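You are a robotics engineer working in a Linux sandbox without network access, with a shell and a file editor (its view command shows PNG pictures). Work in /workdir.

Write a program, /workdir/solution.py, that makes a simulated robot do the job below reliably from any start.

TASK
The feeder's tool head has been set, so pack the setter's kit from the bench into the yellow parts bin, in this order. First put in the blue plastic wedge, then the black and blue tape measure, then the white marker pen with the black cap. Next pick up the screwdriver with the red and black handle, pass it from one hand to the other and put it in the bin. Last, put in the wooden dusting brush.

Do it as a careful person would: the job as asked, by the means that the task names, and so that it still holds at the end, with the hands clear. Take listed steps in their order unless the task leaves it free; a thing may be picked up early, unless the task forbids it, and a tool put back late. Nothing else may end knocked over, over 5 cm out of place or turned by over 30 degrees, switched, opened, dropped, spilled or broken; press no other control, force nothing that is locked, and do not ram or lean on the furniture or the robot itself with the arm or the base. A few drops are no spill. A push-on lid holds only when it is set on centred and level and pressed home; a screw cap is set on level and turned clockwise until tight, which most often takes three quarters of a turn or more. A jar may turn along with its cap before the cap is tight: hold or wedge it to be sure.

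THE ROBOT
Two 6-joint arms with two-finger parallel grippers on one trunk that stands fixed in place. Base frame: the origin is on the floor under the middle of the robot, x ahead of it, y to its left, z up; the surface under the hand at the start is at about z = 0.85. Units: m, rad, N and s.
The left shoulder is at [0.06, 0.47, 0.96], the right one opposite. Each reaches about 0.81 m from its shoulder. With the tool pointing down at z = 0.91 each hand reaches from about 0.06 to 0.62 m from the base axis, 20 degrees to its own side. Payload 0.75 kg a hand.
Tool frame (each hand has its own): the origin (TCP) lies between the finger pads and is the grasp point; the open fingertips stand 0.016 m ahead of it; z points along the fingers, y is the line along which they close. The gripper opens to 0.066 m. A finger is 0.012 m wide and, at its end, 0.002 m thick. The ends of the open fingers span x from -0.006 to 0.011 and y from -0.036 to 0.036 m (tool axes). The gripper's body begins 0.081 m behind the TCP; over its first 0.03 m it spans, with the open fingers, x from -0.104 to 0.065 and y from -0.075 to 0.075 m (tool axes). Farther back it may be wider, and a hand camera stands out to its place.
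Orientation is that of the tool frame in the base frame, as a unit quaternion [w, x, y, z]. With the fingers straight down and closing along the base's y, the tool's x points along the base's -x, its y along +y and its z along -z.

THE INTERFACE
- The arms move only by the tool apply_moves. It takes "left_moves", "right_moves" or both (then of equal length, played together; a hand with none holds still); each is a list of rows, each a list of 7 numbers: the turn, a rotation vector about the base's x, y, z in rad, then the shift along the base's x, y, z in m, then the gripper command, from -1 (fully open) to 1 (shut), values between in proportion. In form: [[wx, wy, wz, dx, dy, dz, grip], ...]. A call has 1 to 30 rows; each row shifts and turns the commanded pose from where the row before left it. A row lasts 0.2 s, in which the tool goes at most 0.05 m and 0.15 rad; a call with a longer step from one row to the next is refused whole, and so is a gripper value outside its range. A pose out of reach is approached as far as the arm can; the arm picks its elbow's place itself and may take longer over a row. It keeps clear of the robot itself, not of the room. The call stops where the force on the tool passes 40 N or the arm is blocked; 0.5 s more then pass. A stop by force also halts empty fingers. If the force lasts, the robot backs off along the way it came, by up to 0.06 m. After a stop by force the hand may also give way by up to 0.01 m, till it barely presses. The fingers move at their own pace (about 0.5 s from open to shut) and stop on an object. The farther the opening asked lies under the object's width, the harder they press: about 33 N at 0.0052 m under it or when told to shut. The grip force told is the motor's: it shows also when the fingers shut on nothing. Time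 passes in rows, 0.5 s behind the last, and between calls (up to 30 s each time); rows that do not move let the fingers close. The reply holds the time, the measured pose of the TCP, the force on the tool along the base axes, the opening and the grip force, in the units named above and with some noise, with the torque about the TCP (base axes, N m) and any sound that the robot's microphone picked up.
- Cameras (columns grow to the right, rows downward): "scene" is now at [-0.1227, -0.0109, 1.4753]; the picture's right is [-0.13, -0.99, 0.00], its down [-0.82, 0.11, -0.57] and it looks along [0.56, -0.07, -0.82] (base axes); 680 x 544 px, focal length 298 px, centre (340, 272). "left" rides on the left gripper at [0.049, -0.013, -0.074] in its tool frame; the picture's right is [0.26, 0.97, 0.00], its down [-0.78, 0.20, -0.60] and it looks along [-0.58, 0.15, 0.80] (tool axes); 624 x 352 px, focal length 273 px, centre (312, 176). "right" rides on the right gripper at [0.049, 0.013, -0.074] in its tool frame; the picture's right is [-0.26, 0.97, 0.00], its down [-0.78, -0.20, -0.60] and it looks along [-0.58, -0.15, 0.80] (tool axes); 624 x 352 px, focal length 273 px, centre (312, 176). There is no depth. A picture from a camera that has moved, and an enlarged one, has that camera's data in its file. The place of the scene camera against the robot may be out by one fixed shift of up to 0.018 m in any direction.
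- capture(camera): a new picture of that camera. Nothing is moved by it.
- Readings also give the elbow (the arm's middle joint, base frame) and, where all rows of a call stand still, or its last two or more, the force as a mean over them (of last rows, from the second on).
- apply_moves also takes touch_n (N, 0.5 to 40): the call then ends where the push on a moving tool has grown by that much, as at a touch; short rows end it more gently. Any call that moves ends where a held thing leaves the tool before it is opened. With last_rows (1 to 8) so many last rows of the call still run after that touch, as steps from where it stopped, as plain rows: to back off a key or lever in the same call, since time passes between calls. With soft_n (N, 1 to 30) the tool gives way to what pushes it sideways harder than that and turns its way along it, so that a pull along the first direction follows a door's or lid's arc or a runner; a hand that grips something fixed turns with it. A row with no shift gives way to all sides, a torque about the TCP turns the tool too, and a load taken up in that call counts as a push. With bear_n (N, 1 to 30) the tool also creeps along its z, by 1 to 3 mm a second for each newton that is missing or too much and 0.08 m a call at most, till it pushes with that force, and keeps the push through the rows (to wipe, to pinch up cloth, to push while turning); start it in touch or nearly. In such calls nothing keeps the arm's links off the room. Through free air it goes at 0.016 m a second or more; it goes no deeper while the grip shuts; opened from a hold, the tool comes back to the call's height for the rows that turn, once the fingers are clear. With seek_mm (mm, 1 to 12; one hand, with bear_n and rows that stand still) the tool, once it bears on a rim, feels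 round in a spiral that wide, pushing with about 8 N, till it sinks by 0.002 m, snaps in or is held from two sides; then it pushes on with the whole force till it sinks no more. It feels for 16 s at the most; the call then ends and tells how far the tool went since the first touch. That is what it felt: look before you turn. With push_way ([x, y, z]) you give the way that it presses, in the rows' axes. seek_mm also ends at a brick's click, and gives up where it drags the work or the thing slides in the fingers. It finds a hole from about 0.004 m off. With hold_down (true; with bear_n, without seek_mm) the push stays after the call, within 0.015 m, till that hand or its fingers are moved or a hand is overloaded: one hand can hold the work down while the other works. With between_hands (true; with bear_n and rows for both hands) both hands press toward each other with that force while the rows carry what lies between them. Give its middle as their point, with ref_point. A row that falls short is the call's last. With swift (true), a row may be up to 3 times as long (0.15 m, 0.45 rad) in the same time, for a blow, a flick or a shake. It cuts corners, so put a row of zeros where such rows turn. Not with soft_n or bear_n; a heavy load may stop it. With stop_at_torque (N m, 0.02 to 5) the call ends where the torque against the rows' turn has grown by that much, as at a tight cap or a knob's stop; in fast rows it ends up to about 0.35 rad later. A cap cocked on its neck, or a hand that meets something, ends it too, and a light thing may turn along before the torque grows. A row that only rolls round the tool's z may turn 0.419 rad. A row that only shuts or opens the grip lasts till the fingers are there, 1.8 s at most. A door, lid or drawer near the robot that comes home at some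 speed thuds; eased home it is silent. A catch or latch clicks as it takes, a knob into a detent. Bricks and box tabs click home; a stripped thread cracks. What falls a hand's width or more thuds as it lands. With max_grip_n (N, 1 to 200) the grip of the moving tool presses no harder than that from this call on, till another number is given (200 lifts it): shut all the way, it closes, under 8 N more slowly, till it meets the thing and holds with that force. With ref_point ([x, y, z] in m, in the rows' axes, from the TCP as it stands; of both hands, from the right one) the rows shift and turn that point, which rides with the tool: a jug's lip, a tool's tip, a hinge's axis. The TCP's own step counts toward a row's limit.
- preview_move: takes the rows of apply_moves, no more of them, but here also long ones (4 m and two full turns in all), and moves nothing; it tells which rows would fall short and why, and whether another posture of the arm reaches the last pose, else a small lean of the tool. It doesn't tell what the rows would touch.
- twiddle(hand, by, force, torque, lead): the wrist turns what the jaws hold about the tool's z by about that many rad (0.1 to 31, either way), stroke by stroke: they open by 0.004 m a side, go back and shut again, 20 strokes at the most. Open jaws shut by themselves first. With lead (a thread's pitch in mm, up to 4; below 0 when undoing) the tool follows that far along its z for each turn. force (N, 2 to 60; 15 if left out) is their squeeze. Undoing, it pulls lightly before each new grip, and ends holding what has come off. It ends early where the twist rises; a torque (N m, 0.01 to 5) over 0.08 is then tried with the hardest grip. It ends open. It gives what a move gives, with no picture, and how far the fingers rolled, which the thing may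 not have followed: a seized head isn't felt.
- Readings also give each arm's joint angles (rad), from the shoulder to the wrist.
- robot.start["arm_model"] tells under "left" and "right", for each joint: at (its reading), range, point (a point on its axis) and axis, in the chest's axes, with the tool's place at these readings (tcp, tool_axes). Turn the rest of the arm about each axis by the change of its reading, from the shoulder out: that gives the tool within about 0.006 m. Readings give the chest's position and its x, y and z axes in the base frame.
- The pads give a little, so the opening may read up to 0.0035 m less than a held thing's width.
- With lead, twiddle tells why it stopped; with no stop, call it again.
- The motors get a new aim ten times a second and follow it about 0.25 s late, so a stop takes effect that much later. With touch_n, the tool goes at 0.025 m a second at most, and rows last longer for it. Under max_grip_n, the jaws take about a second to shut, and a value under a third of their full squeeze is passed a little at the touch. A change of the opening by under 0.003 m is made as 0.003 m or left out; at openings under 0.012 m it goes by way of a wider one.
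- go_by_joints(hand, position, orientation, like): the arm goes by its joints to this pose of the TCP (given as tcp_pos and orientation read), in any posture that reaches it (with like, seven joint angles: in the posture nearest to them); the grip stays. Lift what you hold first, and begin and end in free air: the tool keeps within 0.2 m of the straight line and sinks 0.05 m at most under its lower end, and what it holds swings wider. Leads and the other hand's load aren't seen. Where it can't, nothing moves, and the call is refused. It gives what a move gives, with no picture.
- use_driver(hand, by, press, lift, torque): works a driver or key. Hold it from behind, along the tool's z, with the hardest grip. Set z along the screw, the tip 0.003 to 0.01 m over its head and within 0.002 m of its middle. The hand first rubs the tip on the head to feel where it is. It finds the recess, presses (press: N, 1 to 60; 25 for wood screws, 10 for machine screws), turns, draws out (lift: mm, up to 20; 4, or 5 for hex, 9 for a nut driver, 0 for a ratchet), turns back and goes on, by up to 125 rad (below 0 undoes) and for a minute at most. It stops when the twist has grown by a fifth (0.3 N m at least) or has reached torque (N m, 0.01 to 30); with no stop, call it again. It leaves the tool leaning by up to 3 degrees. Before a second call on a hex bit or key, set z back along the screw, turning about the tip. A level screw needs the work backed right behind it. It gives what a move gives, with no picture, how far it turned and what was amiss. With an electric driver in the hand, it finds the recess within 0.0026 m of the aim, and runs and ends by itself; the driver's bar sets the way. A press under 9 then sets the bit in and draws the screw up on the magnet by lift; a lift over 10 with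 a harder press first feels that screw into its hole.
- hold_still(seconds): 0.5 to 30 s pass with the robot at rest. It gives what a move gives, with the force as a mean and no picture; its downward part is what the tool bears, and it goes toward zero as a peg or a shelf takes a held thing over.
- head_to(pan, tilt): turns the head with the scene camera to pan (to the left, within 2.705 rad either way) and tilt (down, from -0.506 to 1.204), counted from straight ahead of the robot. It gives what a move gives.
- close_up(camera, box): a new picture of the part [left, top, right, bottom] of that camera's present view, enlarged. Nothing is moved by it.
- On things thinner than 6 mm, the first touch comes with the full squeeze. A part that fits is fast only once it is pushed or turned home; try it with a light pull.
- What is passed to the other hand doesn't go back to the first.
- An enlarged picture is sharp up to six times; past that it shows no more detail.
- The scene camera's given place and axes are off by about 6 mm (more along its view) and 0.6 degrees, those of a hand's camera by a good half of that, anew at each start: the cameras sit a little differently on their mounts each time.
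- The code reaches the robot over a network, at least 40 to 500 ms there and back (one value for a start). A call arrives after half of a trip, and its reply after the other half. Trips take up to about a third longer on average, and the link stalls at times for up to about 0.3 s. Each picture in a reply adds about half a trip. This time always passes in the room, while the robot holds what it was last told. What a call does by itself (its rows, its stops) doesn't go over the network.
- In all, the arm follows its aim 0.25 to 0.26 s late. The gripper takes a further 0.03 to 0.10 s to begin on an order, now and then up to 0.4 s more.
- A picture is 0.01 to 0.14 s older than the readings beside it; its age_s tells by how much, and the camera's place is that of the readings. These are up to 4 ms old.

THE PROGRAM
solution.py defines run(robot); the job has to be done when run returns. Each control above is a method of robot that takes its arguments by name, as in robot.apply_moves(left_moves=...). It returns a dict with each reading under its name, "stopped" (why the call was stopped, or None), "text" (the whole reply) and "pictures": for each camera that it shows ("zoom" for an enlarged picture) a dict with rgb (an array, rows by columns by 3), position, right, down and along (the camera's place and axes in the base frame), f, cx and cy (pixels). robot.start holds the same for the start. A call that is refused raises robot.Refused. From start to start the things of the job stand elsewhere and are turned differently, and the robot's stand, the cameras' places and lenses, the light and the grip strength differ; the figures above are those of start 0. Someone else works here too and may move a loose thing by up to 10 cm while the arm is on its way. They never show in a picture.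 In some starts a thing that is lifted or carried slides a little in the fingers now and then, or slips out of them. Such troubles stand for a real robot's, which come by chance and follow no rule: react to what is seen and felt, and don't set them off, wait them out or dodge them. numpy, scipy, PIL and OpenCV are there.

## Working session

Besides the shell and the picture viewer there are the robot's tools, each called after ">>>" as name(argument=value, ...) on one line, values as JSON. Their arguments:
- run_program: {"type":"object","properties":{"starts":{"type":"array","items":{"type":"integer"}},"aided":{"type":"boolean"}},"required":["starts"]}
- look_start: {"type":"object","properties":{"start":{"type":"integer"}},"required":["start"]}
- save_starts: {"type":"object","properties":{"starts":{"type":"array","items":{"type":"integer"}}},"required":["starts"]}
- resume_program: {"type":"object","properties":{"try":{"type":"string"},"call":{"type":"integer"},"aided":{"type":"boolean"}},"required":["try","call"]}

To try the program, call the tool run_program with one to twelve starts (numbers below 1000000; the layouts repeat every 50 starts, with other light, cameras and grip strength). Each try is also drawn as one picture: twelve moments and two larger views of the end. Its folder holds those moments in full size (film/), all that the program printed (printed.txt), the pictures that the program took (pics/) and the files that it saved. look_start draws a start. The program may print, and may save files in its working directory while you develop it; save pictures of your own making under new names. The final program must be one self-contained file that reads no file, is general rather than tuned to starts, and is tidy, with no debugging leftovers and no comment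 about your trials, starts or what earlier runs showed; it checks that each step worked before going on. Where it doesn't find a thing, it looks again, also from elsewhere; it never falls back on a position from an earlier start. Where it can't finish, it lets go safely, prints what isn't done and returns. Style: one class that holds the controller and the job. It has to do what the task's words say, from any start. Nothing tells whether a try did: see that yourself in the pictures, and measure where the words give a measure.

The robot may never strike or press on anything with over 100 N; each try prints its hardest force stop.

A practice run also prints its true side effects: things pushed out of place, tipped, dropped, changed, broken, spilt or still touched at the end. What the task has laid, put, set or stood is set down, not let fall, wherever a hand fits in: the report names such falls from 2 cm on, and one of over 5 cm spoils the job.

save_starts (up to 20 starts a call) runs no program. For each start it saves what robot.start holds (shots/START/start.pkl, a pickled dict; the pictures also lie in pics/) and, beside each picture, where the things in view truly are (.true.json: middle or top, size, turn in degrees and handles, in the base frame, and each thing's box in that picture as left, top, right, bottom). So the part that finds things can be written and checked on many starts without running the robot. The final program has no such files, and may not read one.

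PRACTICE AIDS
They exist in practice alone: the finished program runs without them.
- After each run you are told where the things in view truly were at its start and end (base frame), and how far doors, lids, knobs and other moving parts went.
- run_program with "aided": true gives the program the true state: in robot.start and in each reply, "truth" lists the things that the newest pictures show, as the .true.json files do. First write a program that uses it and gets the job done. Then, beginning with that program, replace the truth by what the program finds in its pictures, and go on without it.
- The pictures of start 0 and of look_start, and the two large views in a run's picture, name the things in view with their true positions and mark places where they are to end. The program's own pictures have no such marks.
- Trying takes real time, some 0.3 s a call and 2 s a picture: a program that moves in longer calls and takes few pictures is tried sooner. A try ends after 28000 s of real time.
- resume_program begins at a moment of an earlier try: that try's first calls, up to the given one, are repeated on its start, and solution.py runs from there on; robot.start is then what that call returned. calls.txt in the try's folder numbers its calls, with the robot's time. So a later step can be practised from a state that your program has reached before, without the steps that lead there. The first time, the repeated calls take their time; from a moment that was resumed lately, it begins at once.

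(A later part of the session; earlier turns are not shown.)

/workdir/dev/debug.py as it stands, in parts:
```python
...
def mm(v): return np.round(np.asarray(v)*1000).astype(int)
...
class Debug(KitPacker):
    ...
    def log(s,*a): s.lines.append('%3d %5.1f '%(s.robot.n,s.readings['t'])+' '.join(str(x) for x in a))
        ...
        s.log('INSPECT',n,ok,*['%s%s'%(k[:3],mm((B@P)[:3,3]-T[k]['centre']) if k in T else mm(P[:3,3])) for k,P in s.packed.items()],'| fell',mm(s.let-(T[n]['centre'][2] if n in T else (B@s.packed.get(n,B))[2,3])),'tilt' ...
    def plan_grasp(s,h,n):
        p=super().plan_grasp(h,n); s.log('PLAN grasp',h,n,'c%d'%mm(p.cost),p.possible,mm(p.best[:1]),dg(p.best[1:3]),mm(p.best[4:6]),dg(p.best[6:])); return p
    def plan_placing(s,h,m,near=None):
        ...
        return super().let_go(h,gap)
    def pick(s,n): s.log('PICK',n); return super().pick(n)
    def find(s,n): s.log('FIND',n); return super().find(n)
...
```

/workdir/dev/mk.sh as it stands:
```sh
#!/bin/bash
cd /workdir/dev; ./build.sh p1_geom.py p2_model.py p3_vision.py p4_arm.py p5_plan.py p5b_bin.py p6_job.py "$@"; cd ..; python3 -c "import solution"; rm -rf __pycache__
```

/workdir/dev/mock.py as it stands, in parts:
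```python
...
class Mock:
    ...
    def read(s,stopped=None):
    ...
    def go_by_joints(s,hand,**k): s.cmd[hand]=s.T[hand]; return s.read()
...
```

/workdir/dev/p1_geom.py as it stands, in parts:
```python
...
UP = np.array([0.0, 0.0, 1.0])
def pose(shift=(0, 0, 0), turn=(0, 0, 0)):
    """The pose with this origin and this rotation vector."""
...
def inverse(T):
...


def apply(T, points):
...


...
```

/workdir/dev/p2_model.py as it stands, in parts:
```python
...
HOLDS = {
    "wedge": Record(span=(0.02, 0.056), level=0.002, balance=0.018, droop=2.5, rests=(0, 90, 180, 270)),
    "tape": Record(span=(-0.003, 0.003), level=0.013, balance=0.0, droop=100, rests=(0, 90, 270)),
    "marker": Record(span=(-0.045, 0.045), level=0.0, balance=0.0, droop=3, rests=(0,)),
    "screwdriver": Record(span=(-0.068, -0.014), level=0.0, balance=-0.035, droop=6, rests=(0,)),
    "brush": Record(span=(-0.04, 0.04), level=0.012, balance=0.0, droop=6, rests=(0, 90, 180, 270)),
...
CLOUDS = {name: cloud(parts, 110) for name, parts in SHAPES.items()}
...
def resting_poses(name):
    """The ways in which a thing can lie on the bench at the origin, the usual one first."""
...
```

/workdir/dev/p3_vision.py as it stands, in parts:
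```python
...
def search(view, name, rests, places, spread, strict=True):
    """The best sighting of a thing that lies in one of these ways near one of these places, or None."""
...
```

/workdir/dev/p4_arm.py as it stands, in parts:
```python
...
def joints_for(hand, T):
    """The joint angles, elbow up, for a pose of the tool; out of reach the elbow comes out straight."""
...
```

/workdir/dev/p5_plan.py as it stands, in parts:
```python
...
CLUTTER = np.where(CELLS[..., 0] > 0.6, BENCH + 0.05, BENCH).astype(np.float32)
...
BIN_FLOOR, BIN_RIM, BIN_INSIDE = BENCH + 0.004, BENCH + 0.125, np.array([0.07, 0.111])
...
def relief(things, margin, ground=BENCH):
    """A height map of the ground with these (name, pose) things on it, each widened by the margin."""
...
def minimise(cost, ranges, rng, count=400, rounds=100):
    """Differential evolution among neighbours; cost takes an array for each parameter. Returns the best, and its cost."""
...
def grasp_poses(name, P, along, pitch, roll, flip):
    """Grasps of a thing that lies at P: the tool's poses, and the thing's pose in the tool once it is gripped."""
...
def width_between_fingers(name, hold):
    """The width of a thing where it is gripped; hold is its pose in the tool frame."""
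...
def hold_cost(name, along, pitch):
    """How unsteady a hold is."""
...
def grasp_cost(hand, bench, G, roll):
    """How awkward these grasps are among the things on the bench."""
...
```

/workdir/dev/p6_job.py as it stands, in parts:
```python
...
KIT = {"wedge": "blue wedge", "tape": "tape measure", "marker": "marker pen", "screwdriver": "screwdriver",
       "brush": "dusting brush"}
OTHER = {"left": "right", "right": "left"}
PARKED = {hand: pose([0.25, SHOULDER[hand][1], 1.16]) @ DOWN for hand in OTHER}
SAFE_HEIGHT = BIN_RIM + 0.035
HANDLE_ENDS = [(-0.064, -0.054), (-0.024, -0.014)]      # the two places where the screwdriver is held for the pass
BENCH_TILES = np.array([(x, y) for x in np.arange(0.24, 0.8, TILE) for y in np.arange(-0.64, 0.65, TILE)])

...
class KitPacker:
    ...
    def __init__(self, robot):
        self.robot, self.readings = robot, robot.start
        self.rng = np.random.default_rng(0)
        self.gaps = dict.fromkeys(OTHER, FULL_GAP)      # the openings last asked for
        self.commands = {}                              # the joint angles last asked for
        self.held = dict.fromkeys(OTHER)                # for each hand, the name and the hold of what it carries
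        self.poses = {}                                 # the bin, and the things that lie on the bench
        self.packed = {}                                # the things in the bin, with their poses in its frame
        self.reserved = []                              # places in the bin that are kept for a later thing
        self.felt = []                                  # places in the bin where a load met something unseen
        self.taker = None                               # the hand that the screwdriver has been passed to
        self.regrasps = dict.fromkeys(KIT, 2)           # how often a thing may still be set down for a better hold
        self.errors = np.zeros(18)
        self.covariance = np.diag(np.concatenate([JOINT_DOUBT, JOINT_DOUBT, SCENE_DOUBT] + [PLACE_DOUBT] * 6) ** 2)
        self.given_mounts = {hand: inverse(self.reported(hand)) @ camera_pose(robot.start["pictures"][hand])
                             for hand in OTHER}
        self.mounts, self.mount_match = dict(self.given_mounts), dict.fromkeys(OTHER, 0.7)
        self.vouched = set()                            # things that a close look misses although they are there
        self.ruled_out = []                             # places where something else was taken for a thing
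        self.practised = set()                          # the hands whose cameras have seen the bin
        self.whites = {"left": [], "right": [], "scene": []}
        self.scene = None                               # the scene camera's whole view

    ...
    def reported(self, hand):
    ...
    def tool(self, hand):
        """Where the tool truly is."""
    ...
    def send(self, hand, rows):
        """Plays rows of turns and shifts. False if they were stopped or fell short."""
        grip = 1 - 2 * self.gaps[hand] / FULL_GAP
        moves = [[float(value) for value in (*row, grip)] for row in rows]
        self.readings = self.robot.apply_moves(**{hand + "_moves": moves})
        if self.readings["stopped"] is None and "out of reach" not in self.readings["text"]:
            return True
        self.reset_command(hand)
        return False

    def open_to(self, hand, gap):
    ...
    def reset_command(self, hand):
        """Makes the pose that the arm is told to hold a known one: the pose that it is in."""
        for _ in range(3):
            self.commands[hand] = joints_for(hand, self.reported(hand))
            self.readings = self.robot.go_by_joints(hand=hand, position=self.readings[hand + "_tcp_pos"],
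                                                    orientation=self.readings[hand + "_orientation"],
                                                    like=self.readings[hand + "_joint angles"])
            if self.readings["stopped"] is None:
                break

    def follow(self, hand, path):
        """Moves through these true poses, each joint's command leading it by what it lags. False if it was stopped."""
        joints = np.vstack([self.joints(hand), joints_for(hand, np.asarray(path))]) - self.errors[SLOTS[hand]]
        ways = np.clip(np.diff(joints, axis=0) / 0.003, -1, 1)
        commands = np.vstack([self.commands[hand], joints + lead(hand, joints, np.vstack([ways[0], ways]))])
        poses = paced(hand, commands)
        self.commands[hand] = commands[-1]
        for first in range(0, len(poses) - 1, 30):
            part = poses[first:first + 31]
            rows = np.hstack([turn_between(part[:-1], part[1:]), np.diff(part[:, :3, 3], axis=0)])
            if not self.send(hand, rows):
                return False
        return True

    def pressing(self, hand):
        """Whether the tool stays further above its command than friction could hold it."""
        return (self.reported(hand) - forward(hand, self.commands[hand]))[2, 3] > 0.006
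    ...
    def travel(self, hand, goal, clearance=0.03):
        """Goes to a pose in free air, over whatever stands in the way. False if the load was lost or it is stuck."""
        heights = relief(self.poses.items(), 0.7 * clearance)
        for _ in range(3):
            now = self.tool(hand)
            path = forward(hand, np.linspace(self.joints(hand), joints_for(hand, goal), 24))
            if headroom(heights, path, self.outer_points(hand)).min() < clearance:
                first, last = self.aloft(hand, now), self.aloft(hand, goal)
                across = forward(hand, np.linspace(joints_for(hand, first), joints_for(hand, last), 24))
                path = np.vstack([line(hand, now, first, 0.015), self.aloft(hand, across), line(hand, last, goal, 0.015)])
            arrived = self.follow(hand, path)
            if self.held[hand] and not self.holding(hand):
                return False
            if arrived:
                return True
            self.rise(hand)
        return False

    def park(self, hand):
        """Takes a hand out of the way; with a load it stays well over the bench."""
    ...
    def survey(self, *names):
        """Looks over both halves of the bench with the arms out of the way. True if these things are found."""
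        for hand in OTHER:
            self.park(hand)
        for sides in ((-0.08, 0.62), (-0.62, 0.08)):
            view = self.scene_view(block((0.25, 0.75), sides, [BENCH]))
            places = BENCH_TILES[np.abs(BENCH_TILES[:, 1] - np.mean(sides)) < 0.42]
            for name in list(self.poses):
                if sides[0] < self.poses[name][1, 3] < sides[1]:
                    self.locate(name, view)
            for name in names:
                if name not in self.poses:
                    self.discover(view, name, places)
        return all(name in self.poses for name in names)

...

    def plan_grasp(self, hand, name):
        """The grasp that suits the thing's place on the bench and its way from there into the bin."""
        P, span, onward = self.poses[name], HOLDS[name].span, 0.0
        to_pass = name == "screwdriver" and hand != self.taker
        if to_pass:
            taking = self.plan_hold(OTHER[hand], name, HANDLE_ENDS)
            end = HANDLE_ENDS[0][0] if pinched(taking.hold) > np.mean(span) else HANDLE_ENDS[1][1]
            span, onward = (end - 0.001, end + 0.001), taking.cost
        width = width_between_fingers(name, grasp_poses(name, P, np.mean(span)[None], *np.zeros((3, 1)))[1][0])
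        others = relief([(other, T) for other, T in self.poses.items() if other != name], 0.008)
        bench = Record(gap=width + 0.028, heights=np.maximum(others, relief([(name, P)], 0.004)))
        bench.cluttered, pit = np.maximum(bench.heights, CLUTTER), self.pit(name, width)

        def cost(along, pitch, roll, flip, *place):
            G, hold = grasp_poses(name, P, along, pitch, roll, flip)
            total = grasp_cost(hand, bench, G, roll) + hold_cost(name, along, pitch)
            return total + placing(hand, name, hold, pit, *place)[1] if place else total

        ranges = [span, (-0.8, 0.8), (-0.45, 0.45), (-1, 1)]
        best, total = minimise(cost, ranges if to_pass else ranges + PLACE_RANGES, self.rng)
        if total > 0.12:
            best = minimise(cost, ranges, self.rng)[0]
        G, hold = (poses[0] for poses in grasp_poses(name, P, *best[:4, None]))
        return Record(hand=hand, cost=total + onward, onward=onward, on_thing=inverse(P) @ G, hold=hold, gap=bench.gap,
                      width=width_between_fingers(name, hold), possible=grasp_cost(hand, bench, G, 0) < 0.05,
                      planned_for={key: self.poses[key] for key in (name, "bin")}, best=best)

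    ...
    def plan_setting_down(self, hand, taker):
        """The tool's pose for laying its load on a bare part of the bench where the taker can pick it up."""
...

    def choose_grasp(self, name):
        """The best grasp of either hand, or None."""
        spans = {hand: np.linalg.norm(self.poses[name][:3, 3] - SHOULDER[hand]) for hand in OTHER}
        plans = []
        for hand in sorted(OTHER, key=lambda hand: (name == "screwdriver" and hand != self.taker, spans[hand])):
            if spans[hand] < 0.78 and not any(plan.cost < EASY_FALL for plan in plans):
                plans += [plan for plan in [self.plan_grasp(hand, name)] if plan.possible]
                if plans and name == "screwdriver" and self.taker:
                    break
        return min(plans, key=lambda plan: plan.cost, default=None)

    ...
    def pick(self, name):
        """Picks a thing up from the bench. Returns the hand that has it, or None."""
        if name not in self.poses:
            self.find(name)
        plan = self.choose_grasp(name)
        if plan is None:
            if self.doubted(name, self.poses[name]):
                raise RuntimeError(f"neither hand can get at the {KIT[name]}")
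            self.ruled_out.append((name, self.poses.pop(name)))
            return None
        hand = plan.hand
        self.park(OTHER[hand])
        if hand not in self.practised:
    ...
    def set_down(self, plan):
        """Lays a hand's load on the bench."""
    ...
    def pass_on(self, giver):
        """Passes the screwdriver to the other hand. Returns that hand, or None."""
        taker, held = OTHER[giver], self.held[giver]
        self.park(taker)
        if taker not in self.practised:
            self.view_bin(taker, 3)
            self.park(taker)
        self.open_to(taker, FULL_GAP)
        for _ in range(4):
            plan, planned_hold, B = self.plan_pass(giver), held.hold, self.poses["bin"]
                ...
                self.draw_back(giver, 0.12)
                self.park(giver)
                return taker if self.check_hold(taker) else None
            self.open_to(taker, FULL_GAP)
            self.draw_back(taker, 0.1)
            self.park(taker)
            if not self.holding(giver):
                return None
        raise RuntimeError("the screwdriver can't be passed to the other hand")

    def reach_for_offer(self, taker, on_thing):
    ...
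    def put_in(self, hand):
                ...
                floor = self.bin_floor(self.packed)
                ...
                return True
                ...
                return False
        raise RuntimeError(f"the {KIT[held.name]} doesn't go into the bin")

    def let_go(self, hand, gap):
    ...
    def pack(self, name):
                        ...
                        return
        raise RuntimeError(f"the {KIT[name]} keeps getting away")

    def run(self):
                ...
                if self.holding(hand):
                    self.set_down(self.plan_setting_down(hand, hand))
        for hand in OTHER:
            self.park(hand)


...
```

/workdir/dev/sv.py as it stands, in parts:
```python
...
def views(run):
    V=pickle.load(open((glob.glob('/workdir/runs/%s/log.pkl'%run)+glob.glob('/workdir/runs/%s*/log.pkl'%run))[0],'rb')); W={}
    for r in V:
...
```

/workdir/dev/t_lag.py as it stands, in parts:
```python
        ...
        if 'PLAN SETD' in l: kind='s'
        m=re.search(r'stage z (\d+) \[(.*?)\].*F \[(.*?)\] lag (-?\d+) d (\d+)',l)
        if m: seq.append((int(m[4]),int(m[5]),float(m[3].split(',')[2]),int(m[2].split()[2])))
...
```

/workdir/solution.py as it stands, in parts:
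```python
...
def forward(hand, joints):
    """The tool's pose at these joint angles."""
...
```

```bash
cd /workdir/dev; python3 - <<'E'
s=open('p6_job.py').read()
def rep(a,b):
    global s
    assert s.count(a)==1,(s.count(a),a)
    s=s.replace(a,b)
rep('''        self.commands = {}                              # the joint angles last asked for
''','''        self.commands = {hand: joints_for(hand, self.reported(hand)) for hand in OTHER}     # the angles last asked for
        self.unsure = set(OTHER)                        # the arms that may be holding another pose than that
''')
rep('''        if self.readings["stopped"] is None and "out of reach" not in self.readings["text"]:
            return True
        self.reset_command(hand)
        return False
''','''        self.unsure |= {arm for arm in OTHER if np.linalg.norm(self.readings[arm + "_force"]) > STRAINED}
        if self.readings["stopped"] is None and "out of reach" not in self.readings["text"]:
            return True
        self.commands[hand], self.unsure = joints_for(hand, self.reported(hand)), set(OTHER)
        self.reset_command(hand)
        return False
''')
old=s[s.index('        for _ in range(3):\n            self.commands[hand] = joints_for(hand, self.reported(hand))'):s.index('    def follow(self')]
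rep(old,'''        for _ in range(3):
            joints = joints_for(hand, self.reported(hand))
            try:
                self.readings = self.robot.go_by_joints(hand=hand, position=self.readings[hand + "_tcp_pos"],
                                                        orientation=self.readings[hand + "_orientation"],
                                                        like=self.readings[hand + "_joint angles"])
            except self.robot.Refused:
                return
            self.commands[hand] = joints
            if self.readings["stopped"] is None:
                self.unsure.discard(hand)
                return

''')
rep('''            if not self.send(hand, rows):
                return False
        return True
''','''            if not self.send(hand, rows):
                return False
        if self.tool(hand)[2, 3] < path[-1][2, 3] - 0.013:
            self.reset_command(hand)
        return True
''')
rep('''        heights = relief(self.poses.items(), 0.7 * clearance)
''','''        heights = relief(self.poses.items(), 0.7 * clearance)
        if hand in self.unsure:
            self.reset_command(hand)
''')
rep('''                self.reset_command(hand)
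                self.park(hand)
''','''                self.park(hand)
''')
rep('''SAFE_HEIGHT = BIN_RIM + 0.035
''','''SAFE_HEIGHT = BIN_RIM + 0.035
STRAINED = 31                                           # the force reading from which an arm may have given way
''')
rep('''        raise RuntimeError("the screwdriver can't be passed to the other hand")
''','''        self.set_down(self.plan_setting_down(giver, giver))
        return None
''')
rep('''        raise RuntimeError(f"the {KIT[held.name]} doesn't go into the bin")
''','''        self.set_down(self.plan_setting_down(hand, hand))
        return False
''')
rep('''"""Passes the screwdriver to the other hand. Returns that hand, or None."""''','''"""Passes the screwdriver to the other hand. Returns that hand, or None if it was lost or laid down again."""''')
rep('keeps getting away"','doesn\'t get into the bin"')
open('p6_job.py','w').write(s)
E
cat > t_near2.py <<'E'
import sys
from p6_job import *
from multiprocessing import Pool
def setup(k):
    rng=np.random.default_rng(k)
    B=pose([rng.uniform(.36,.52),rng.uniform(-.1,.08),0],rng.uniform(-3.14,3.14)*UP)@resting_poses('bin')[0]
    name=list(KIT)[k%5]; want=rng.uniform(0,.05)
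    while 1:
        P=pose([rng.uniform(.3,.62),rng.uniform(-.3,.3),0],rng.uniform(-3.14,3.14)*UP)@resting_poses(name)[0]
        q=np.abs(apply(inverse(B)@P,CLOUDS[name])[:,:2])-[.0746,.1169]
        g=(np.linalg.norm(np.maximum(q,0),axis=1)+np.minimum(q.max(1),0)).min()
        if abs(g-want)<.002: return rng,name,B,P,g
def job(k):
    rng,name,B,P,g=setup(k); out='%d %s %d %s'%(k,name,g*1000,P[:2,3].round(2))
    span=HOLDS[name].span; width=width_between_fingers(name, grasp_poses(name, P, np.mean(span)[None], *np.zeros((3, 1)))[1][0])
    for tag,margin,extra,R,PI in (('now',.008,.028,.45,.8),('roll',.008,.028,.8,.8),('pitch',.008,.028,.45,1.15),('gap',.004,.014,.45,.8),('all',.004,.014,.7,1.1)):
        bench=Record(gap=width+extra,heights=np.maximum(relief([('bin',B)],margin),relief([(name,P)],.004 if extra>.02 else .002))); bench.cluttered=np.maximum(bench.heights,CLUTTER); r=[]
        for hand in OTHER:
            b,t=minimise(lambda a,p,r,f:grasp_cost(hand,bench,grasp_poses(name,P,a,p,r,f)[0],r)+hold_cost(name,a,p),[span,(-PI,PI),(-R,R),(-1,1)],rng,150,40)
            r.append((float(grasp_cost(hand,bench,grasp_poses(name,P,*b[:,None])[0][0],0)),b))
        c,b=min(r,key=lambda x:x[0]); out+=' | %s %d (%d,%d)'%(tag,c*1000,*np.degrees(b[1:3]))
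    return out
if __name__=='__main__': print(*Pool(2).map(job,[10,5,95,85,21,51,86,96,71,7,57,58,33,88,94,19,4,29]),sep='\n')
E
OMP_NUM_THREADS=1 OPENBLAS_NUM_THREADS=1 timeout 560 python3 t_near2.py
```

```text
10 wedge 8 [0.41 0.01] | now 1040 (-25,-25) | roll 925 (-4,-45) | pitch 1040 (-25,-25) | gap 59 (-32,-23) | all 59 (-28,-23)
5 wedge 14 [ 0.61 -0.  ] | now 764 (26,25) | roll 471 (24,28) | pitch 764 (26,25) | gap 888 (37,25) | all 572 (21,31)
95 wedge 17 [ 0.42 -0.05] | now 86 (5,22) | roll 86 (4,22) | pitch 86 (4,22) | gap 50 (4,19) | all 49 (4,19)
85 wedge 22 [0.55 0.02] | now 621 (-7,25) | roll 335 (3,-34) | pitch 621 (-7,25) | gap 574 (3,16) | all 290 (6,-32)
21 tape 6 [ 0.33 -0.01] | now 714 (-5,-25) | roll 591 (-44,-45) | pitch 714 (5,-25) | gap 744 (5,-25) | all 675 (-9,-40)
51 tape 13 [0.36 0.03] | now 699 (24,25) | roll 443 (-30,42) | pitch 657 (-44,25) | gap 0 (39,0) | all 0 (40,0)
86 tape 19 [ 0.58 -0.03] | now 987 (-33,-25) | roll 495 (-34,-37) | pitch 991 (-33,-25) | gap 571 (-36,-25) | all 468 (-34,-35)
96 tape 25 [0.61 0.07] | now 658 (0,25) | roll 179 (0,32) | pitch 658 (0,25) | gap 652 (1,25) | all 500 (0,32)
71 tape 30 [0.58 0.  ] | now 588 (-16,-25) | roll 501 (-20,-27) | pitch 588 (-16,-25) | gap 643 (-18,-20) | all 517 (-17,-31)
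7 marker 13 [0.4  0.15] | now 1094 (40,25) | roll 1016 (-28,40) | pitch 1094 (40,25) | gap 1101 (39,25) | all 1062 (34,38)
57 marker 18 [ 0.5  -0.13] | now 89 (1,25) | roll 84 (10,26) | pitch 88 (2,25) | gap 45 (13,25) | all 45 (12,25)
58 screwdriver 10 [0.57 0.  ] | now 803 (1,25) | roll 665 (-4,32) | pitch 804 (1,25) | gap 797 (0,24) | all 402 (-4,37)
33 screwdriver 13 [0.57 0.1 ] | now 1038 (39,8) | roll 1039 (39,8) | pitch 1037 (39,8) | gap 0 (29,7) | all 0 (33,6)
88 screwdriver 34 [ 0.61 -0.01] | now 682 (-6,-25) | roll 85 (-8,-34) | pitch 658 (58,8) | gap 663 (-13,-25) | all 65 (-10,-34)
94 brush 0 [ 0.32 -0.05] | now 805 (-32,-25) | roll 0 (-5,-32) | pitch 805 (-32,-25) | gap 0 (-8,-20) | all 0 (-10,-20)
19 brush 2 [ 0.6  -0.04] | now 194 (-25,25) | roll 4 (-12,29) | pitch 194 (-25,25) | gap 424 (-23,25) | all 279 (-13,32)
4 brush 4 [ 0.5  -0.16] | now 826 (5,25) | roll 360 (-2,38) | pitch 813 (-48,25) | gap 0 (-5,20) | all 0 (-5,20)
29 brush 15 [0.48 0.02] | now 538 (30,25) | roll 3 (32,35) | pitch 484 (-65,16) | gap 100 (25,25) | all 87 (22,26)
```

```bash
cd /workdir/dev; python3 - <<'E'
s=open('p6_job.py').read()
def rep(a,b):
    global s
    assert s.count(a)==1,(s.count(a),a)
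    s=s.replace(a,b)
rep('''    def plan_grasp(self, hand, name):
        """The grasp that suits the thing's place on the bench and its way from there into the bin."""
''','''    def plan_grasp(self, hand, name, margin):
        """The grasp that suits the thing's place on the bench and its way from there into the bin."""
''')
rep('''if other != name], 0.008)
        bench = Record(gap=width + 0.028, heights=np.maximum(others, relief([(name, P)], 0.004)))''','''if other != name], margin)
        bench = Record(gap=width + 3.5 * margin, heights=np.maximum(others, relief([(name, P)], margin / 2)))''')
rep('''        ranges = [span, (-0.8, 0.8), (-0.45, 0.45), (-1, 1)]''','''        ranges = [span, (-0.8, 0.8), (-0.7, 0.7) if margin < 0.008 else (-0.45, 0.45), (-1, 1)]''')
rep('''    def choose_grasp(self, name):''','''    def choose_grasp(self, name, margin):''')
rep('''[self.plan_grasp(hand, name)]''','''[self.plan_grasp(hand, name, margin)]''')
rep('''plan = self.choose_grasp(name)''','''plan = self.choose_grasp(name, 0.008) or self.choose_grasp(name, 0.004)''')
rep('''possible=grasp_cost(hand, bench, G, 0) < 0.05''','''possible=grasp_cost(hand, bench, G, 0) < 0.06''')
open('p6_job.py','w').write(s)
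s=open('debug.py').read()
s=s.replace("def plan_grasp(s,h,n):\n        p=super().plan_grasp(h,n);","def plan_grasp(s,h,n,m):\n        p=super().plan_grasp(h,n,m);")
s=s.replace("    def pick(s,n):","    def reset_command(s,h):\n        b=s.reported(h); l=mm((b-forward(h,s.commands[h]))[2,3]); super().reset_command(h); s.log('reset',h,'lag',l,'moved',mm((s.reported(h)-b)[:3,3]),'REFUSED' if h in s.unsure else '')\n    def pick(s,n):")
open('debug.py','w').write(s)
E
./mk.sh debug.py; cp ../solution.py ../tmp/sol_036.py; head -20 mock.py | cut -c1-160; timeout 500 python3 mock.py 3 2>&1 | tail -5
```

```text
"""mock.py layout [slip=name:nth] [move=name:dx:dy:call] : kinematic stand-in for the robot"""
import sys,os,pickle,json,glob
sys.path.insert(0,'/workdir'); sys.dont_write_bytecode=True
import solution as S
from solution import *
from common import truth,true_pose
LONG={v:k for k,v in S.SHORT.items()}
COL=dict(yellow=(220,185,60),blue=(50,100,190),case=(35,35,40),dark=(30,30,30),white=(235,235,235),red=(180,50,50),steel=(130,130,130),wood=(195,150,105))
DRAW=dict(SHAPES); DRAW['tape']=SHAPES['tape'][:1]+[('blue',SHAPES['tape'][1][1]+[0,y,0]*np.array(1)*0) for y in(0,)]+[('blue',SHAPES['tape'][2][1])]
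def layout(s):
    T={}
    for f in glob.glob(f'/workdir/shots/{s}/**/*.true.json',recursive=True): T.update(truth(json.load(open(f))))
    return {n:true_pose(n,t) for n,t in T.items()}
class Mock:
    class Refused(Exception): pass
    def __init__(s,n,opts):
        st=pickle.load(open(f'/workdir/shots/{n}/start.pkl','rb')); s.W=layout(n); s.opts=opts
        for k,v in dict(tape=(.4,-.25),marker=(.35,.3),screwdriver=(.38,-.38),brush=(.52,.3),wedge=(.42,.2)).items():
            if k not in s.W: s.W[k]=pose([*v,0])@resting_poses(k)[0]
        if 'bin' in opts: x,y,a=map(float,opts['bin'].split(':')); s.W['bin']=pose([x,y,0],[0,0,np.radians(a)])@resting_poses('bin')[0]
packed 5 pick 7 lost 0 setdown 2 stop: 0 cpu 75
['3'] | wed:putl bin fall28 | tap:putr bin fall10 | mar:putl bin fall8 | scr:putl bin fall-15 | bru:putl bench fall1 | bru:putr bench fall1 | bru:putl bin fall18
```

>>> run_program(starts=[35,36,37,81,82,84,73,77], aided=true)

```text
start 35: the program ran to its end; ended at 593 s after 355 calls; force stops 0; side effects: none; picture: runs/036_start35/film.png
truly, at the start (base frame, m): pile wedge middle [0.434, 0.332, 0.861], turned 139.0 degrees; parts bin middle [0.426, -0.063, 0.912], turned -65.0 degrees; tape measure middle [0.333, -0.292, 0.883], turned -91.0 degrees; marker pen middle [0.284, 0.345, 0.859], turned 91.0 degrees; cross screwdriver middle [0.49, -0.331, 0.865], turned -105.0 degrees; dusting brush middle [0.562, 0.249, 0.873], turned 97.0 degrees
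truly, at the end (base frame, m): pile wedge middle [0.399, -0.086, 0.865], turned 25.0 degrees; parts bin middle [0.426, -0.062, 0.912], turned -65.0 degrees; tape measure middle [0.503, -0.002, 0.887], turned 115.0 degrees; marker pen middle [0.332, -0.106, 0.865], turned 114.0 degrees; cross screwdriver middle [0.435, -0.083, 0.885], turned 16.0 degrees; dusting brush middle [0.442, -0.052, 0.903], turned -29.0 degrees
packed 5 pick 7 lost 0 setdown 1 stop: 0 cpu 87

start 36: the program ran to its end; ended at 483 s after 328 calls; force stops 0; side effects: none; picture: runs/036_start36/film.png
truly, at the start (base frame, m): pile wedge middle [0.529, 0.182, 0.861], turned 17.0 degrees; parts bin middle [0.438, -0.036, 0.912], turned 111.0 degrees; tape measure middle [0.271, -0.351, 0.883], turned 133.0 degrees; marker pen middle [0.287, 0.191, 0.859], turned -119.0 degrees; cross screwdriver middle [0.448, -0.392, 0.865], turned 82.0 degrees; dusting brush middle [0.517, 0.311, 0.873], turned -71.0 degrees; pile ticket middle [0.53, -0.3, 0.85], its own corners [[0.49, -0.238, 0.85], [0.494, -0.365, 0.85], [0.57, -0.362, 0.851], [0.566, -0.235, 0.85]], 100% lying open
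truly, at the end (base frame, m): pile wedge middle [0.309, -0.021, 0.865], turned -121.0 degrees; parts bin middle [0.342, -0.018, 0.912], turned 111.0 degrees; tape measure middle [0.429, -0.008, 0.887], turned 109.0 degrees; marker pen middle [0.369, -0.002, 0.867], turned -43.0 degrees; cross screwdriver middle [0.337, 0.008, 0.877], turned 32.0 degrees; dusting brush middle [0.351, -0.028, 0.891], turned 57.0 degrees; pile ticket middle [0.53, -0.45, 0.85], its own corners [[0.495, -0.385, 0.85], [0.489, -0.512, 0.85], [0.565, -0.516, 0.85], [0.571, -0.389, 0.851]], 100% lying open; wiping cloth middle [0.567, 0.548, 0.851], its own corners [[0.461, 0.668, 0.851], [0.464, 0.431, 0.851], [0.665, 0.431, 0.851], [0.662, 0.668, 0.851]], 100% lying open
packed 5 pick 6 lost 0 setdown 0 stop: 0 cpu 75

start 37: the program ran to its end; ended at 588 s after 363 calls; force stops 0; side effects: none; picture: runs/036_start37/film.png
truly, at the start (base frame, m): pile wedge middle [0.49, 0.422, 0.861], turned 86.0 degrees; parts bin middle [0.588, 0.093, 0.912], turned 87.0 degrees; tape measure middle [0.43, -0.287, 0.883], turned -136.0 degrees; marker pen middle [0.341, 0.402, 0.859], turned 59.0 degrees; cross screwdriver middle [0.508, -0.149, 0.865], turned 95.0 degrees; dusting brush middle [0.623, 0.271, 0.873], turned -108.0 degrees
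truly, at the end (base frame, m): pile wedge middle [0.53, 0.096, 0.865], turned -60.0 degrees; parts bin middle [0.588, 0.093, 0.912], turned 87.0 degrees; tape measure middle [0.633, 0.066, 0.87], turned 94.0 degrees; marker pen middle [0.576, 0.155, 0.864], turned 178.0 degrees; cross screwdriver middle [0.592, 0.126, 0.875], turned -7.0 degrees; dusting brush middle [0.557, 0.099, 0.899], turned 178.0 degrees
truly, parts that move: right separator foot knob turns from 0 (shut) to 180 (open) degrees: 0 at the start, 0 to 0 on the way, 0 at the end
packed 5 pick 8 lost 0 setdown 1 stop: 0 cpu 92

start 81: the program ran to its end; ended at 646 s after 392 calls; force stops 0; side effects: pile wedge was let fall 2 cm into its place; marker pen was let fall 2 cm into its place; picture: runs/036_start81/film.png
truly, at the start (base frame, m): pile wedge middle [0.471, 0.193, 0.861], turned -179.0 degrees; parts bin middle [0.527, -0.006, 0.912], turned -66.0 degrees; tape measure middle [0.319, -0.18, 0.883], turned -63.0 degrees; marker pen middle [0.326, 0.31, 0.859], turned 95.0 degrees; cross screwdriver middle [0.511, -0.241, 0.865], turned -85.0 degrees; dusting brush middle [0.55, 0.321, 0.873], turned 36.0 degrees; pile ticket middle [0.58, -0.45, 0.85], its own corners [[0.545, -0.385, 0.85], [0.539, -0.511, 0.85], [0.615, -0.515, 0.85], [0.621, -0.389, 0.851]], 100% lying open
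truly, at the end (base frame, m): pile wedge middle [0.557, 0.002, 0.865], turned 159.0 degrees; parts bin middle [0.527, -0.006, 0.912], turned -66.0 degrees; tape measure middle [0.453, -0.007, 0.887], turned -101.0 degrees; marker pen middle [0.587, 0.002, 0.873], turned -112.0 degrees; cross screwdriver middle [0.532, -0.023, 0.868], turned 49.0 degrees; dusting brush middle [0.538, 0.01, 0.899], turned 32.0 degrees
packed 5 pick 7 lost 0 setdown 2 stop: 0 cpu 98

start 82: the program ran to its end; ended at 694 s after 415 calls; force stops 0; side effects: none; picture: runs/036_start82/film.png
truly, at the start (base frame, m): pile wedge middle [0.452, 0.36, 0.861], turned 156.0 degrees; parts bin middle [0.603, -0.039, 0.912], turned 19.0 degrees; tape measure middle [0.482, -0.293, 0.883], turned -122.0 degrees; marker pen middle [0.472, 0.212, 0.859], turned 111.0 degrees; cross screwdriver middle [0.55, -0.3, 0.865], turned -90.0 degrees; dusting brush middle [0.649, 0.221, 0.873], turned 98.0 degrees
truly, at the end (base frame, m): pile wedge middle [0.614, -0.072, 0.873], turned -16.0 degrees; parts bin middle [0.6, -0.043, 0.912], turned 17.0 degrees; tape measure middle [0.603, -0.115, 0.887], turned -159.0 degrees; marker pen middle [0.608, -0.089, 0.892], turned 21.0 degrees; cross screwdriver middle [0.603, -0.011, 0.887], turned 72.0 degrees; dusting brush middle [0.58, 0.007, 0.915], turned -33.0 degrees
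packed 5 pick 8 lost 0 setdown 2 stop: 0 cpu 109

start 84: the program ran to its end; ended at 436 s after 317 calls; force stops 2, the hardest at 40 N; side effects: none; picture: runs/036_start84/film.png
truly, at the start (base frame, m): pile wedge middle [0.445, 0.32, 0.861], turned -90.0 degrees; parts bin middle [0.394, 0.133, 0.912], turned 83.0 degrees; tape measure middle [0.313, -0.185, 0.883], turned 140.0 degrees; marker pen middle [0.277, 0.372, 0.859], turned 127.0 degrees; cross screwdriver middle [0.442, -0.207, 0.865], turned 90.0 degrees; dusting brush middle [0.524, 0.387, 0.873], turned 79.0 degrees; pile ticket middle [0.53, -0.4, 0.85], its own corners [[0.495, -0.335, 0.85], [0.489, -0.461, 0.85], [0.565, -0.465, 0.85], [0.571, -0.339, 0.851]], 100% lying open; ticket pad middle [0.55, -0.57, 0.855], turned -86.0 degrees; pile ticket middle [0.53, -0.25, 0.85], its own corners [[0.49, -0.188, 0.85], [0.494, -0.315, 0.85], [0.57, -0.312, 0.851], [0.566, -0.185, 0.85]], 100% lying open
truly, at the end (base frame, m): pile wedge middle [0.364, 0.128, 0.865], turned -8.0 degrees; parts bin middle [0.395, 0.131, 0.912], turned 83.0 degrees; tape measure middle [0.475, 0.098, 0.887], turned 76.0 degrees; marker pen middle [0.373, 0.179, 0.863], turned -19.0 degrees; cross screwdriver middle [0.393, 0.158, 0.877], turned 9.0 degrees; dusting brush middle [0.365, 0.119, 0.892], turned -160.0 degrees; pile ticket middle [0.53, -0.4, 0.85], its own corners [[0.495, -0.335, 0.85], [0.489, -0.461, 0.85], [0.565, -0.465, 0.85], [0.571, -0.339, 0.851]], 100% lying open; ticket pad middle [0.55, -0.57, 0.855], turned -86.0 degrees
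packed 5 pick 6 lost 0 setdown 0 stop: 2 cpu 77

start 73: the program ran to its end; ended at 530 s after 340 calls; force stops 0; side effects: none; picture: runs/036_start73/film.png
truly, at the start (base frame, m): pile wedge middle [0.522, 0.34, 0.861], turned -106.0 degrees; parts bin middle [0.527, 0.068, 0.912], turned -88.0 degrees; tape measure middle [0.475, -0.081, 0.883], turned 83.0 degrees; marker pen middle [0.407, 0.372, 0.859], turned 128.0 degrees; cross screwdriver middle [0.55, -0.25, 0.865], turned -90.0 degrees; dusting brush middle [0.62, 0.363, 0.873], turned 69.0 degrees
truly, at the end (base frame, m): pile wedge middle [0.494, 0.077, 0.865], turned -179.0 degrees; parts bin middle [0.526, 0.069, 0.912], turned -88.0 degrees; tape measure middle [0.58, 0.04, 0.872], turned 88.0 degrees; marker pen middle [0.546, 0.069, 0.869], turned -122.0 degrees; cross screwdriver middle [0.523, 0.08, 0.88], turned 0.0 degrees; dusting brush middle [0.493, 0.043, 0.896], turned -162.0 degrees
packed 5 pick 6 lost 0 setdown 1 stop: 0 cpu 75

start 77: the program ran to its end; ended at 661 s after 391 calls; force stops 0; side effects: none; picture: runs/036_start77/film.png
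truly, at the start (base frame, m): pile wedge middle [0.434, 0.116, 0.861], turned 84.0 degrees; parts bin middle [0.527, -0.09, 0.912], turned -68.0 degrees; tape measure middle [0.307, -0.352, 0.883], turned -76.0 degrees; marker pen middle [0.33, 0.373, 0.859], turned 96.0 degrees; cross screwdriver middle [0.505, -0.332, 0.865], turned 85.0 degrees; dusting brush middle [0.581, 0.293, 0.873], turned 79.0 degrees
truly, at the end (base frame, m): pile wedge middle [0.544, -0.076, 0.865], turned -17.0 degrees; parts bin middle [0.524, -0.089, 0.912], turned -67.0 degrees; tape measure middle [0.457, -0.15, 0.887], turned -70.0 degrees; marker pen middle [0.491, -0.108, 0.862], turned -45.0 degrees; cross screwdriver middle [0.509, -0.096, 0.898], turned 67.0 degrees; dusting brush middle [0.551, -0.073, 0.892], turned 80.0 degrees
truly, parts that move: spray bottle trigger turns from 0 (shut) to 20 (open) degrees: -0 at the start, -0 to -0 on the way, -0 at the end
packed 5 pick 8 lost 0 setdown 2 stop: 0 cpu 102
```

```bash
cd /workdir; for d in runs/036_start*; do echo "$d resets $(grep -c ' reset ' $d/log.txt) refused $(grep -c REFUSED $d/log.txt) | $(grep ' reset ' $d/log.txt | awk '{printf "%s ", $6}')"; done; grep -B5 -A3 'stop:' runs/036_start84/log.txt | cut -c1-150; grep -h RELEASE runs/03[16]_start*/log.txt | awk '$8>36{print $4,$6,$8,$10}' | sort | tr '\n' ';'; grep -h INSPECT runs/03[16]_start*/log.txt | sed 's/\(INSPECT [a-z]* [A-Za-z]*\).*| fell/\1/' | awk '$6>28 || $5!="True"{print $4,$5,$6}' | sort | tr '\n' ';'
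```

```text
runs/036_start35 resets 7 refused 0 | 0 0 -33 -35 -33 -38 -25 
runs/036_start36 resets 4 refused 0 | 0 0 -25 -29 
runs/036_start37 resets 7 refused 0 | 0 0 -34 -33 -26 -28 -33 
runs/036_start73 resets 4 refused 0 | 0 0 -26 -34 
runs/036_start77 resets 7 refused 0 | 0 0 -40 -17 -42 -32 -33 
runs/036_start81 resets 9 refused 0 | 0 0 -28 -36 -14 -34 -37 -32 -34 
runs/036_start82 resets 11 refused 0 | 0 0 -29 -41 -33 -33 -36 -14 -36 -31 -35 
runs/036_start84 resets 5 refused 0 | 0 0 0 0 -2 
 84 135.3       stage z 902 [ 1 -1  3] [-0.7 -0.3  0.3] F [-0.1, 2.7, 4.8] lag -8 d 586
 85 136.1       stage z 900 [-1  3 -3] [0.4 0.1 0. ] F [7.9, -35.3, -2.1] lag -40 d 585
 86 137.0       stage z 903 [ 0  1 -1] [-0.  0. -0.] F [-8.0, 32.4, -1.5] lag -11 d 588
 86 137.0 ease left [0 0 0] [-0.  0. -0.] F [-8.0, 32.4, -1.5]
 88 139.6 grip left 0 -> 31.5 32.5
 89 139.6    stop: stopped in row 3 (left hand): the force on the tool passed its limit at 40 N (the readings
 90 141.5 reset left lag 0 moved [-1  1 -7] 
 91 141.5 view 20 left
 91 141.5 hold tape q0.73 moved [ 2  0 -3] [ 0.1 -3.7  0. ] gap 31.5 ERR [-1  2 -2] yaw 0 slope 4/1
 91 141.5 PLAN place left c36 fall 24 [-28 -80] [  0.6 -21.5 -11.7] z 913 tilt 27.0
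 92 141.5    stop: stopped in row 4 (left hand): the force on the tool passed its limit at 40 N (the readings
 93 144.6 reset left lag 0 moved [-1  1 -7] 
 98 157.6 view 21 left
 98 157.6 hold tape q0.72 moved [ 0  0 -1] [0.1 3.1 0.1] gap 31.5 ERR [ 3  2 -2] yaw -0 slope 19/19
brush 0 44 44;brush 1 45 45;marker 0 41 41;screwdriver 4 57 80;screwdriver 5 49 70;screwdriver 5 56 78;tape 16 47 47;wedge -3 44 53;wedge -4 41 51;brush False 11;marker True 38;screwdriver True 33;screwdriver True 34;screwdriver True 38;
```

View /workdir/runs/036_start82/film.png

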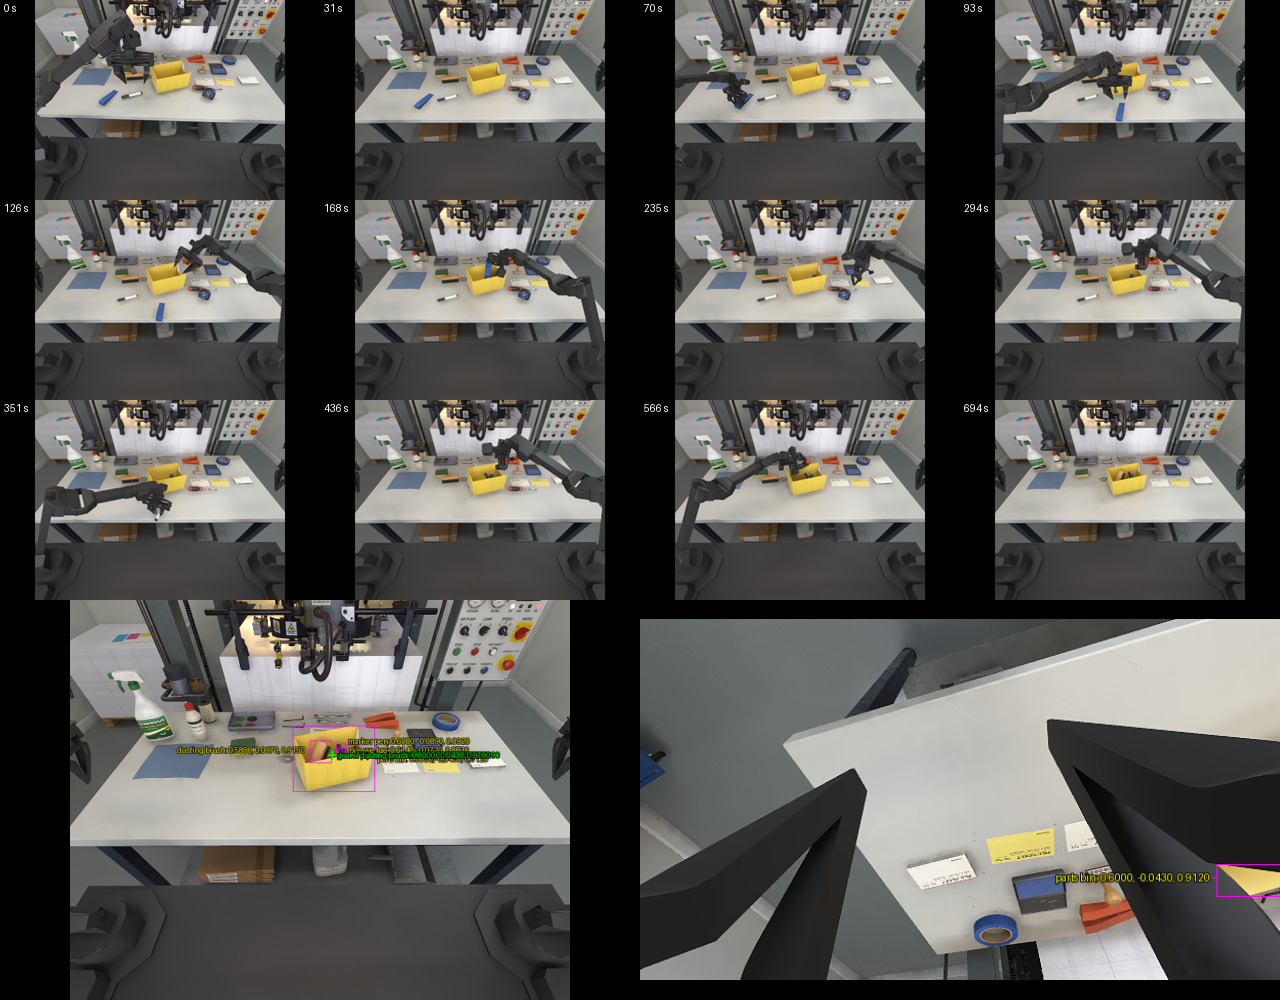

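```bash
cd /workdir/dev; cat > t_fall.py <<'E'
import sys,glob,re
REP={'031_start22':dict(wedge=2),'031_start30':dict(wedge=2),'031_start31':dict(marker=2),'031_start32':dict(wedge=3,marker=3),'031_start34':dict(wedge=2),'032_start31':dict(screwdriver=3),'036_start81':dict(wedge=2,marker=2),'029_start20':dict(screwdriver=3),'029_start24':dict(screwdriver=3),'029_start27':dict(screwdriver=3)}
try: exec(open('reports.py').read())
except FileNotFoundError: pass
rows=[]
for d in [x for a in sys.argv[1:] for x in sorted(glob.glob('/workdir/runs/%s*'%a))]:
    L=open(d+'/log.txt').read().splitlines(); k=d.split('/')[-1]
    for i,l in enumerate(L):
        if 'INSPECT' in l:
            n=l.split()[3]; rel=[x for x in L[:i] if 'RELEASE' in x][-1].split(); e=[x for x in L[:i] if ' ease ' in x][-1]; st=[x for x in L[:i] if 'stage' in x][-2:]
            fell=int(re.search(r'fell (-?\d+)',l)[1]); rep=REP.get(k,{}).get(n,'-')
            pl=[x for x in L[:i] if 'PLAN place' in x][-1]
            if int(rel[7])>=24 or rep!='-': rows.append((n,int(rel[7]),'%s %-11s low %3s mid %s bal %s fell %3d REP %s | short %s lag %s %s'%(k[2:].replace('_start','/'),n,rel[5],rel[7],rel[9],fell,rep,re.search(r'\[(.*?)\]',e)[1].split()[-1],[re.search(r'lag (-?\d+)',x)[1] for x in st],re.findall(r'\[(.*?)\]',pl)[1].split()[1:])))
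for r in sorted(rows): print(r[2].replace("'",''))
E
python3 t_fall.py 031 032 036 029_start20 029_start24 029_start27
```

```text
1/22 brush       low  11 mid 25 bal 25 fell   0 REP - | short 0 lag [-7, -23] [-7.7, 5.5]
1/33 brush       low   8 mid 25 bal 25 fell   2 REP - | short 1 lag [5, 5] [-13., 1.]
6/77 brush       low  16 mid 25 bal 25 fell   3 REP - | short 0 lag [-29, 2] [-2.9, -18.]
6/37 brush       low   8 mid 26 bal 26 fell   1 REP - | short -3 lag [-30, -8] [-11.2, -5.6]
6/73 brush       low   1 mid 26 bal 26 fell   2 REP - | short -1 lag [-4, -30] [18.6, 15.5]
9/20 brush       low  16 mid 26 bal 26 fell   0 REP - | short 3 lag [-15, -16] [-0.6, 4.6]
9/27 brush       low  13 mid 26 bal 26 fell   5 REP - | short 1 lag [-6, -6] [-5.2, 9.7]
1/29 brush       low  14 mid 27 bal 27 fell   1 REP - | short 1 lag [3, -2] [3.7, 5.9]
1/34 brush       low  13 mid 28 bal 28 fell   1 REP - | short 1 lag [-2, 1] [9.7, -0.9]
2/31 brush       low  12 mid 31 bal 31 fell   5 REP - | short 1 lag [-11, -8] [-10.1, -21.]
1/30 brush       low   1 mid 33 bal 33 fell  17 REP - | short 0 lag [-7, -4] [23.8, 20.8]
6/81 brush       low  23 mid 33 bal 33 fell   3 REP - | short 3 lag [9, -41] [-1.7, -1.4]
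6/35 brush       low   8 mid 35 bal 35 fell   1 REP - | short 0 lag [-6, -15] [-24.1, -11.4]
1/28 brush       low   8 mid 36 bal 36 fell  11 REP - | short 6 lag [6, -29] [-22.9, 16.2]
9/24 brush       low  18 mid 39 bal 39 fell   7 REP - | short -2 lag [-12, -13] [-3.1, 19.4]
1/32 brush       low   0 mid 44 bal 44 fell   2 REP - | short 0 lag [-13, -10] [-51.6, -0.9]
6/82 brush       low   1 mid 45 bal 45 fell   3 REP - | short 1 lag [-14, -10] [-51.5, -0.2]
1/31 marker      low   1 mid 25 bal 25 fell  25 REP 2 | short 0 lag [-35, -36] [23.5, -21.5]
2/31 marker      low  -1 mid 30 bal 30 fell  26 REP - | short 0 lag [-13, -10] [29., -26.9]
6/81 marker      low   1 mid 31 bal 31 fell  28 REP 2 | short 1 lag [-12, -39] [-29., 35.4]
1/32 marker      low  -1 mid 35 bal 35 fell  38 REP 3 | short -1 lag [-15, -12] [36.5, -4.4]
6/82 marker      low   0 mid 41 bal 41 fell   7 REP - | short -1 lag [-11, -11] [-40.8, 2.2]
1/22 screwdriver low  25 mid 29 bal 28 fell  19 REP - | short 4 lag [6, -25] [14., -0.6]
6/35 screwdriver low   3 mid 29 bal 43 fell  16 REP - | short 5 lag [6, -39] [23.1, -23.7]
6/81 screwdriver low   1 mid 31 bal 47 fell  33 REP - | short 0 lag [-13, -10] [26.6, -27.2]
2/31 screwdriver low   3 mid 34 bal 50 fell  27 REP 3 | short 1 lag [-35, -9] [28.2, -3.4]
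9/20 screwdriver low   9 mid 43 bal 59 fell  45 REP 3 | short 11 lag [5, -46] [27.5, -39.8]
9/24 screwdriver low   0 mid 47 bal 67 fell  40 REP 3 | short 1 lag [-16, -47] [36., 47.4]
1/32 screwdriver low   5 mid 49 bal 70 fell  34 REP - | short 0 lag [-1, -15] [37.8, 60.1]
9/27 screwdriver low   0 mid 50 bal 72 fell  31 REP 3 | short 0 lag [-13, -39] [39.9, -47.3]
6/77 screwdriver low   5 mid 56 bal 78 fell  21 REP - | short 0 lag [-12, -26] [42., -57.4]
6/82 screwdriver low   4 mid 57 bal 80 fell  38 REP - | short 1 lag [-12, -9] [42.6, -37.4]
1/29 tape        low   5 mid 26 bal 26 fell   9 REP - | short -1 lag [-16, -34] [-7.4, 14.6]
6/84 tape        low   4 mid 27 bal 27 fell  10 REP - | short 3 lag [7, -31] [-19.4, -13.3]
1/30 tape        low   9 mid 29 bal 29 fell  11 REP - | short 0 lag [-14, -48] [9.5, -0.6]
1/32 tape        low  11 mid 33 bal 33 fell  13 REP - | short 0 lag [-41, -40] [14.1, -0.1]
6/82 tape        low  16 mid 47 bal 47 fell  17 REP - | short 1 lag [-6, -8] [15.9, -22.3]
1/28 wedge       low   0 mid 24 bal 28 fell  16 REP - | short 2 lag [4, 5] [-12.2, 0.2]
1/29 wedge       low  -1 mid 24 bal 28 fell  21 REP - | short 3 lag [6, -26] [-12.2, -0.1]
1/33 wedge       low   1 mid 25 bal 29 fell  18 REP - | short 2 lag [-18, -9] [-12.8, 0.1]
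6/81 wedge       low -11 mid 26 bal 32 fell  -4 REP 2 | short -2 lag [-2, -11] [-14., -30.9]
6/35 wedge       low   0 mid 27 bal 32 fell  20 REP - | short 6 lag [8, -29] [-13.3, 0.1]
6/36 wedge       low  -1 mid 27 bal 32 fell  19 REP - | short 0 lag [-9, -1] [-17., -5.]
6/37 wedge       low   0 mid 27 bal 32 fell  20 REP - | short -2 lag [-10, -12] [-15.6, 5.2]
6/73 wedge       low   6 mid 28 bal 32 fell  19 REP - | short 4 lag [7, -31] [-13., 0.1]
6/84 wedge       low   2 mid 28 bal 33 fell  20 REP - | short 3 lag [7, -23] [-15.3, 0.]
1/30 wedge       low   3 mid 30 bal 35 fell  23 REP 2 | short 7 lag [8, -23] [-12.7, -0.5]
9/27 wedge       low   6 mid 30 bal 33 fell  -4 REP - | short -1 lag [-7, -30] [-12.4, 1.9]
6/77 wedge       low   0 mid 31 bal 26 fell  -4 REP - | short 0 lag [-6, -7] [14.8, 23.3]
9/24 wedge       low   0 mid 31 bal 37 fell  -4 REP - | short 0 lag [-13, -16] [-18.2, 6.3]
1/22 wedge       low  15 mid 32 bal 35 fell  24 REP 2 | short 3 lag [-8, 4] [-6.8, -0.2]
1/34 wedge       low   6 mid 33 bal 37 fell  24 REP 2 | short 3 lag [8, -24] [-16.6, -0.2]
2/31 wedge       low   6 mid 33 bal 36 fell  24 REP - | short 1 lag [-11, -40] [-10.5, -28.9]
9/20 wedge       low  -1 mid 33 bal 40 fell  -4 REP - | short -1 lag [-11, -10] [-21.7, -2.2]
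1/31 wedge       low   2 mid 34 bal 40 fell  -4 REP - | short 1 lag [-5, -8] [-18.8, -8.3]
1/32 wedge       low  -4 mid 41 bal 51 fell -14 REP 3 | short 0 lag [-7, -40] [-32.4, 0.6]
6/82 wedge       low  -3 mid 44 bal 53 fell -12 REP - | short 0 lag [-13, -10] [-29.6, 26.5]
```

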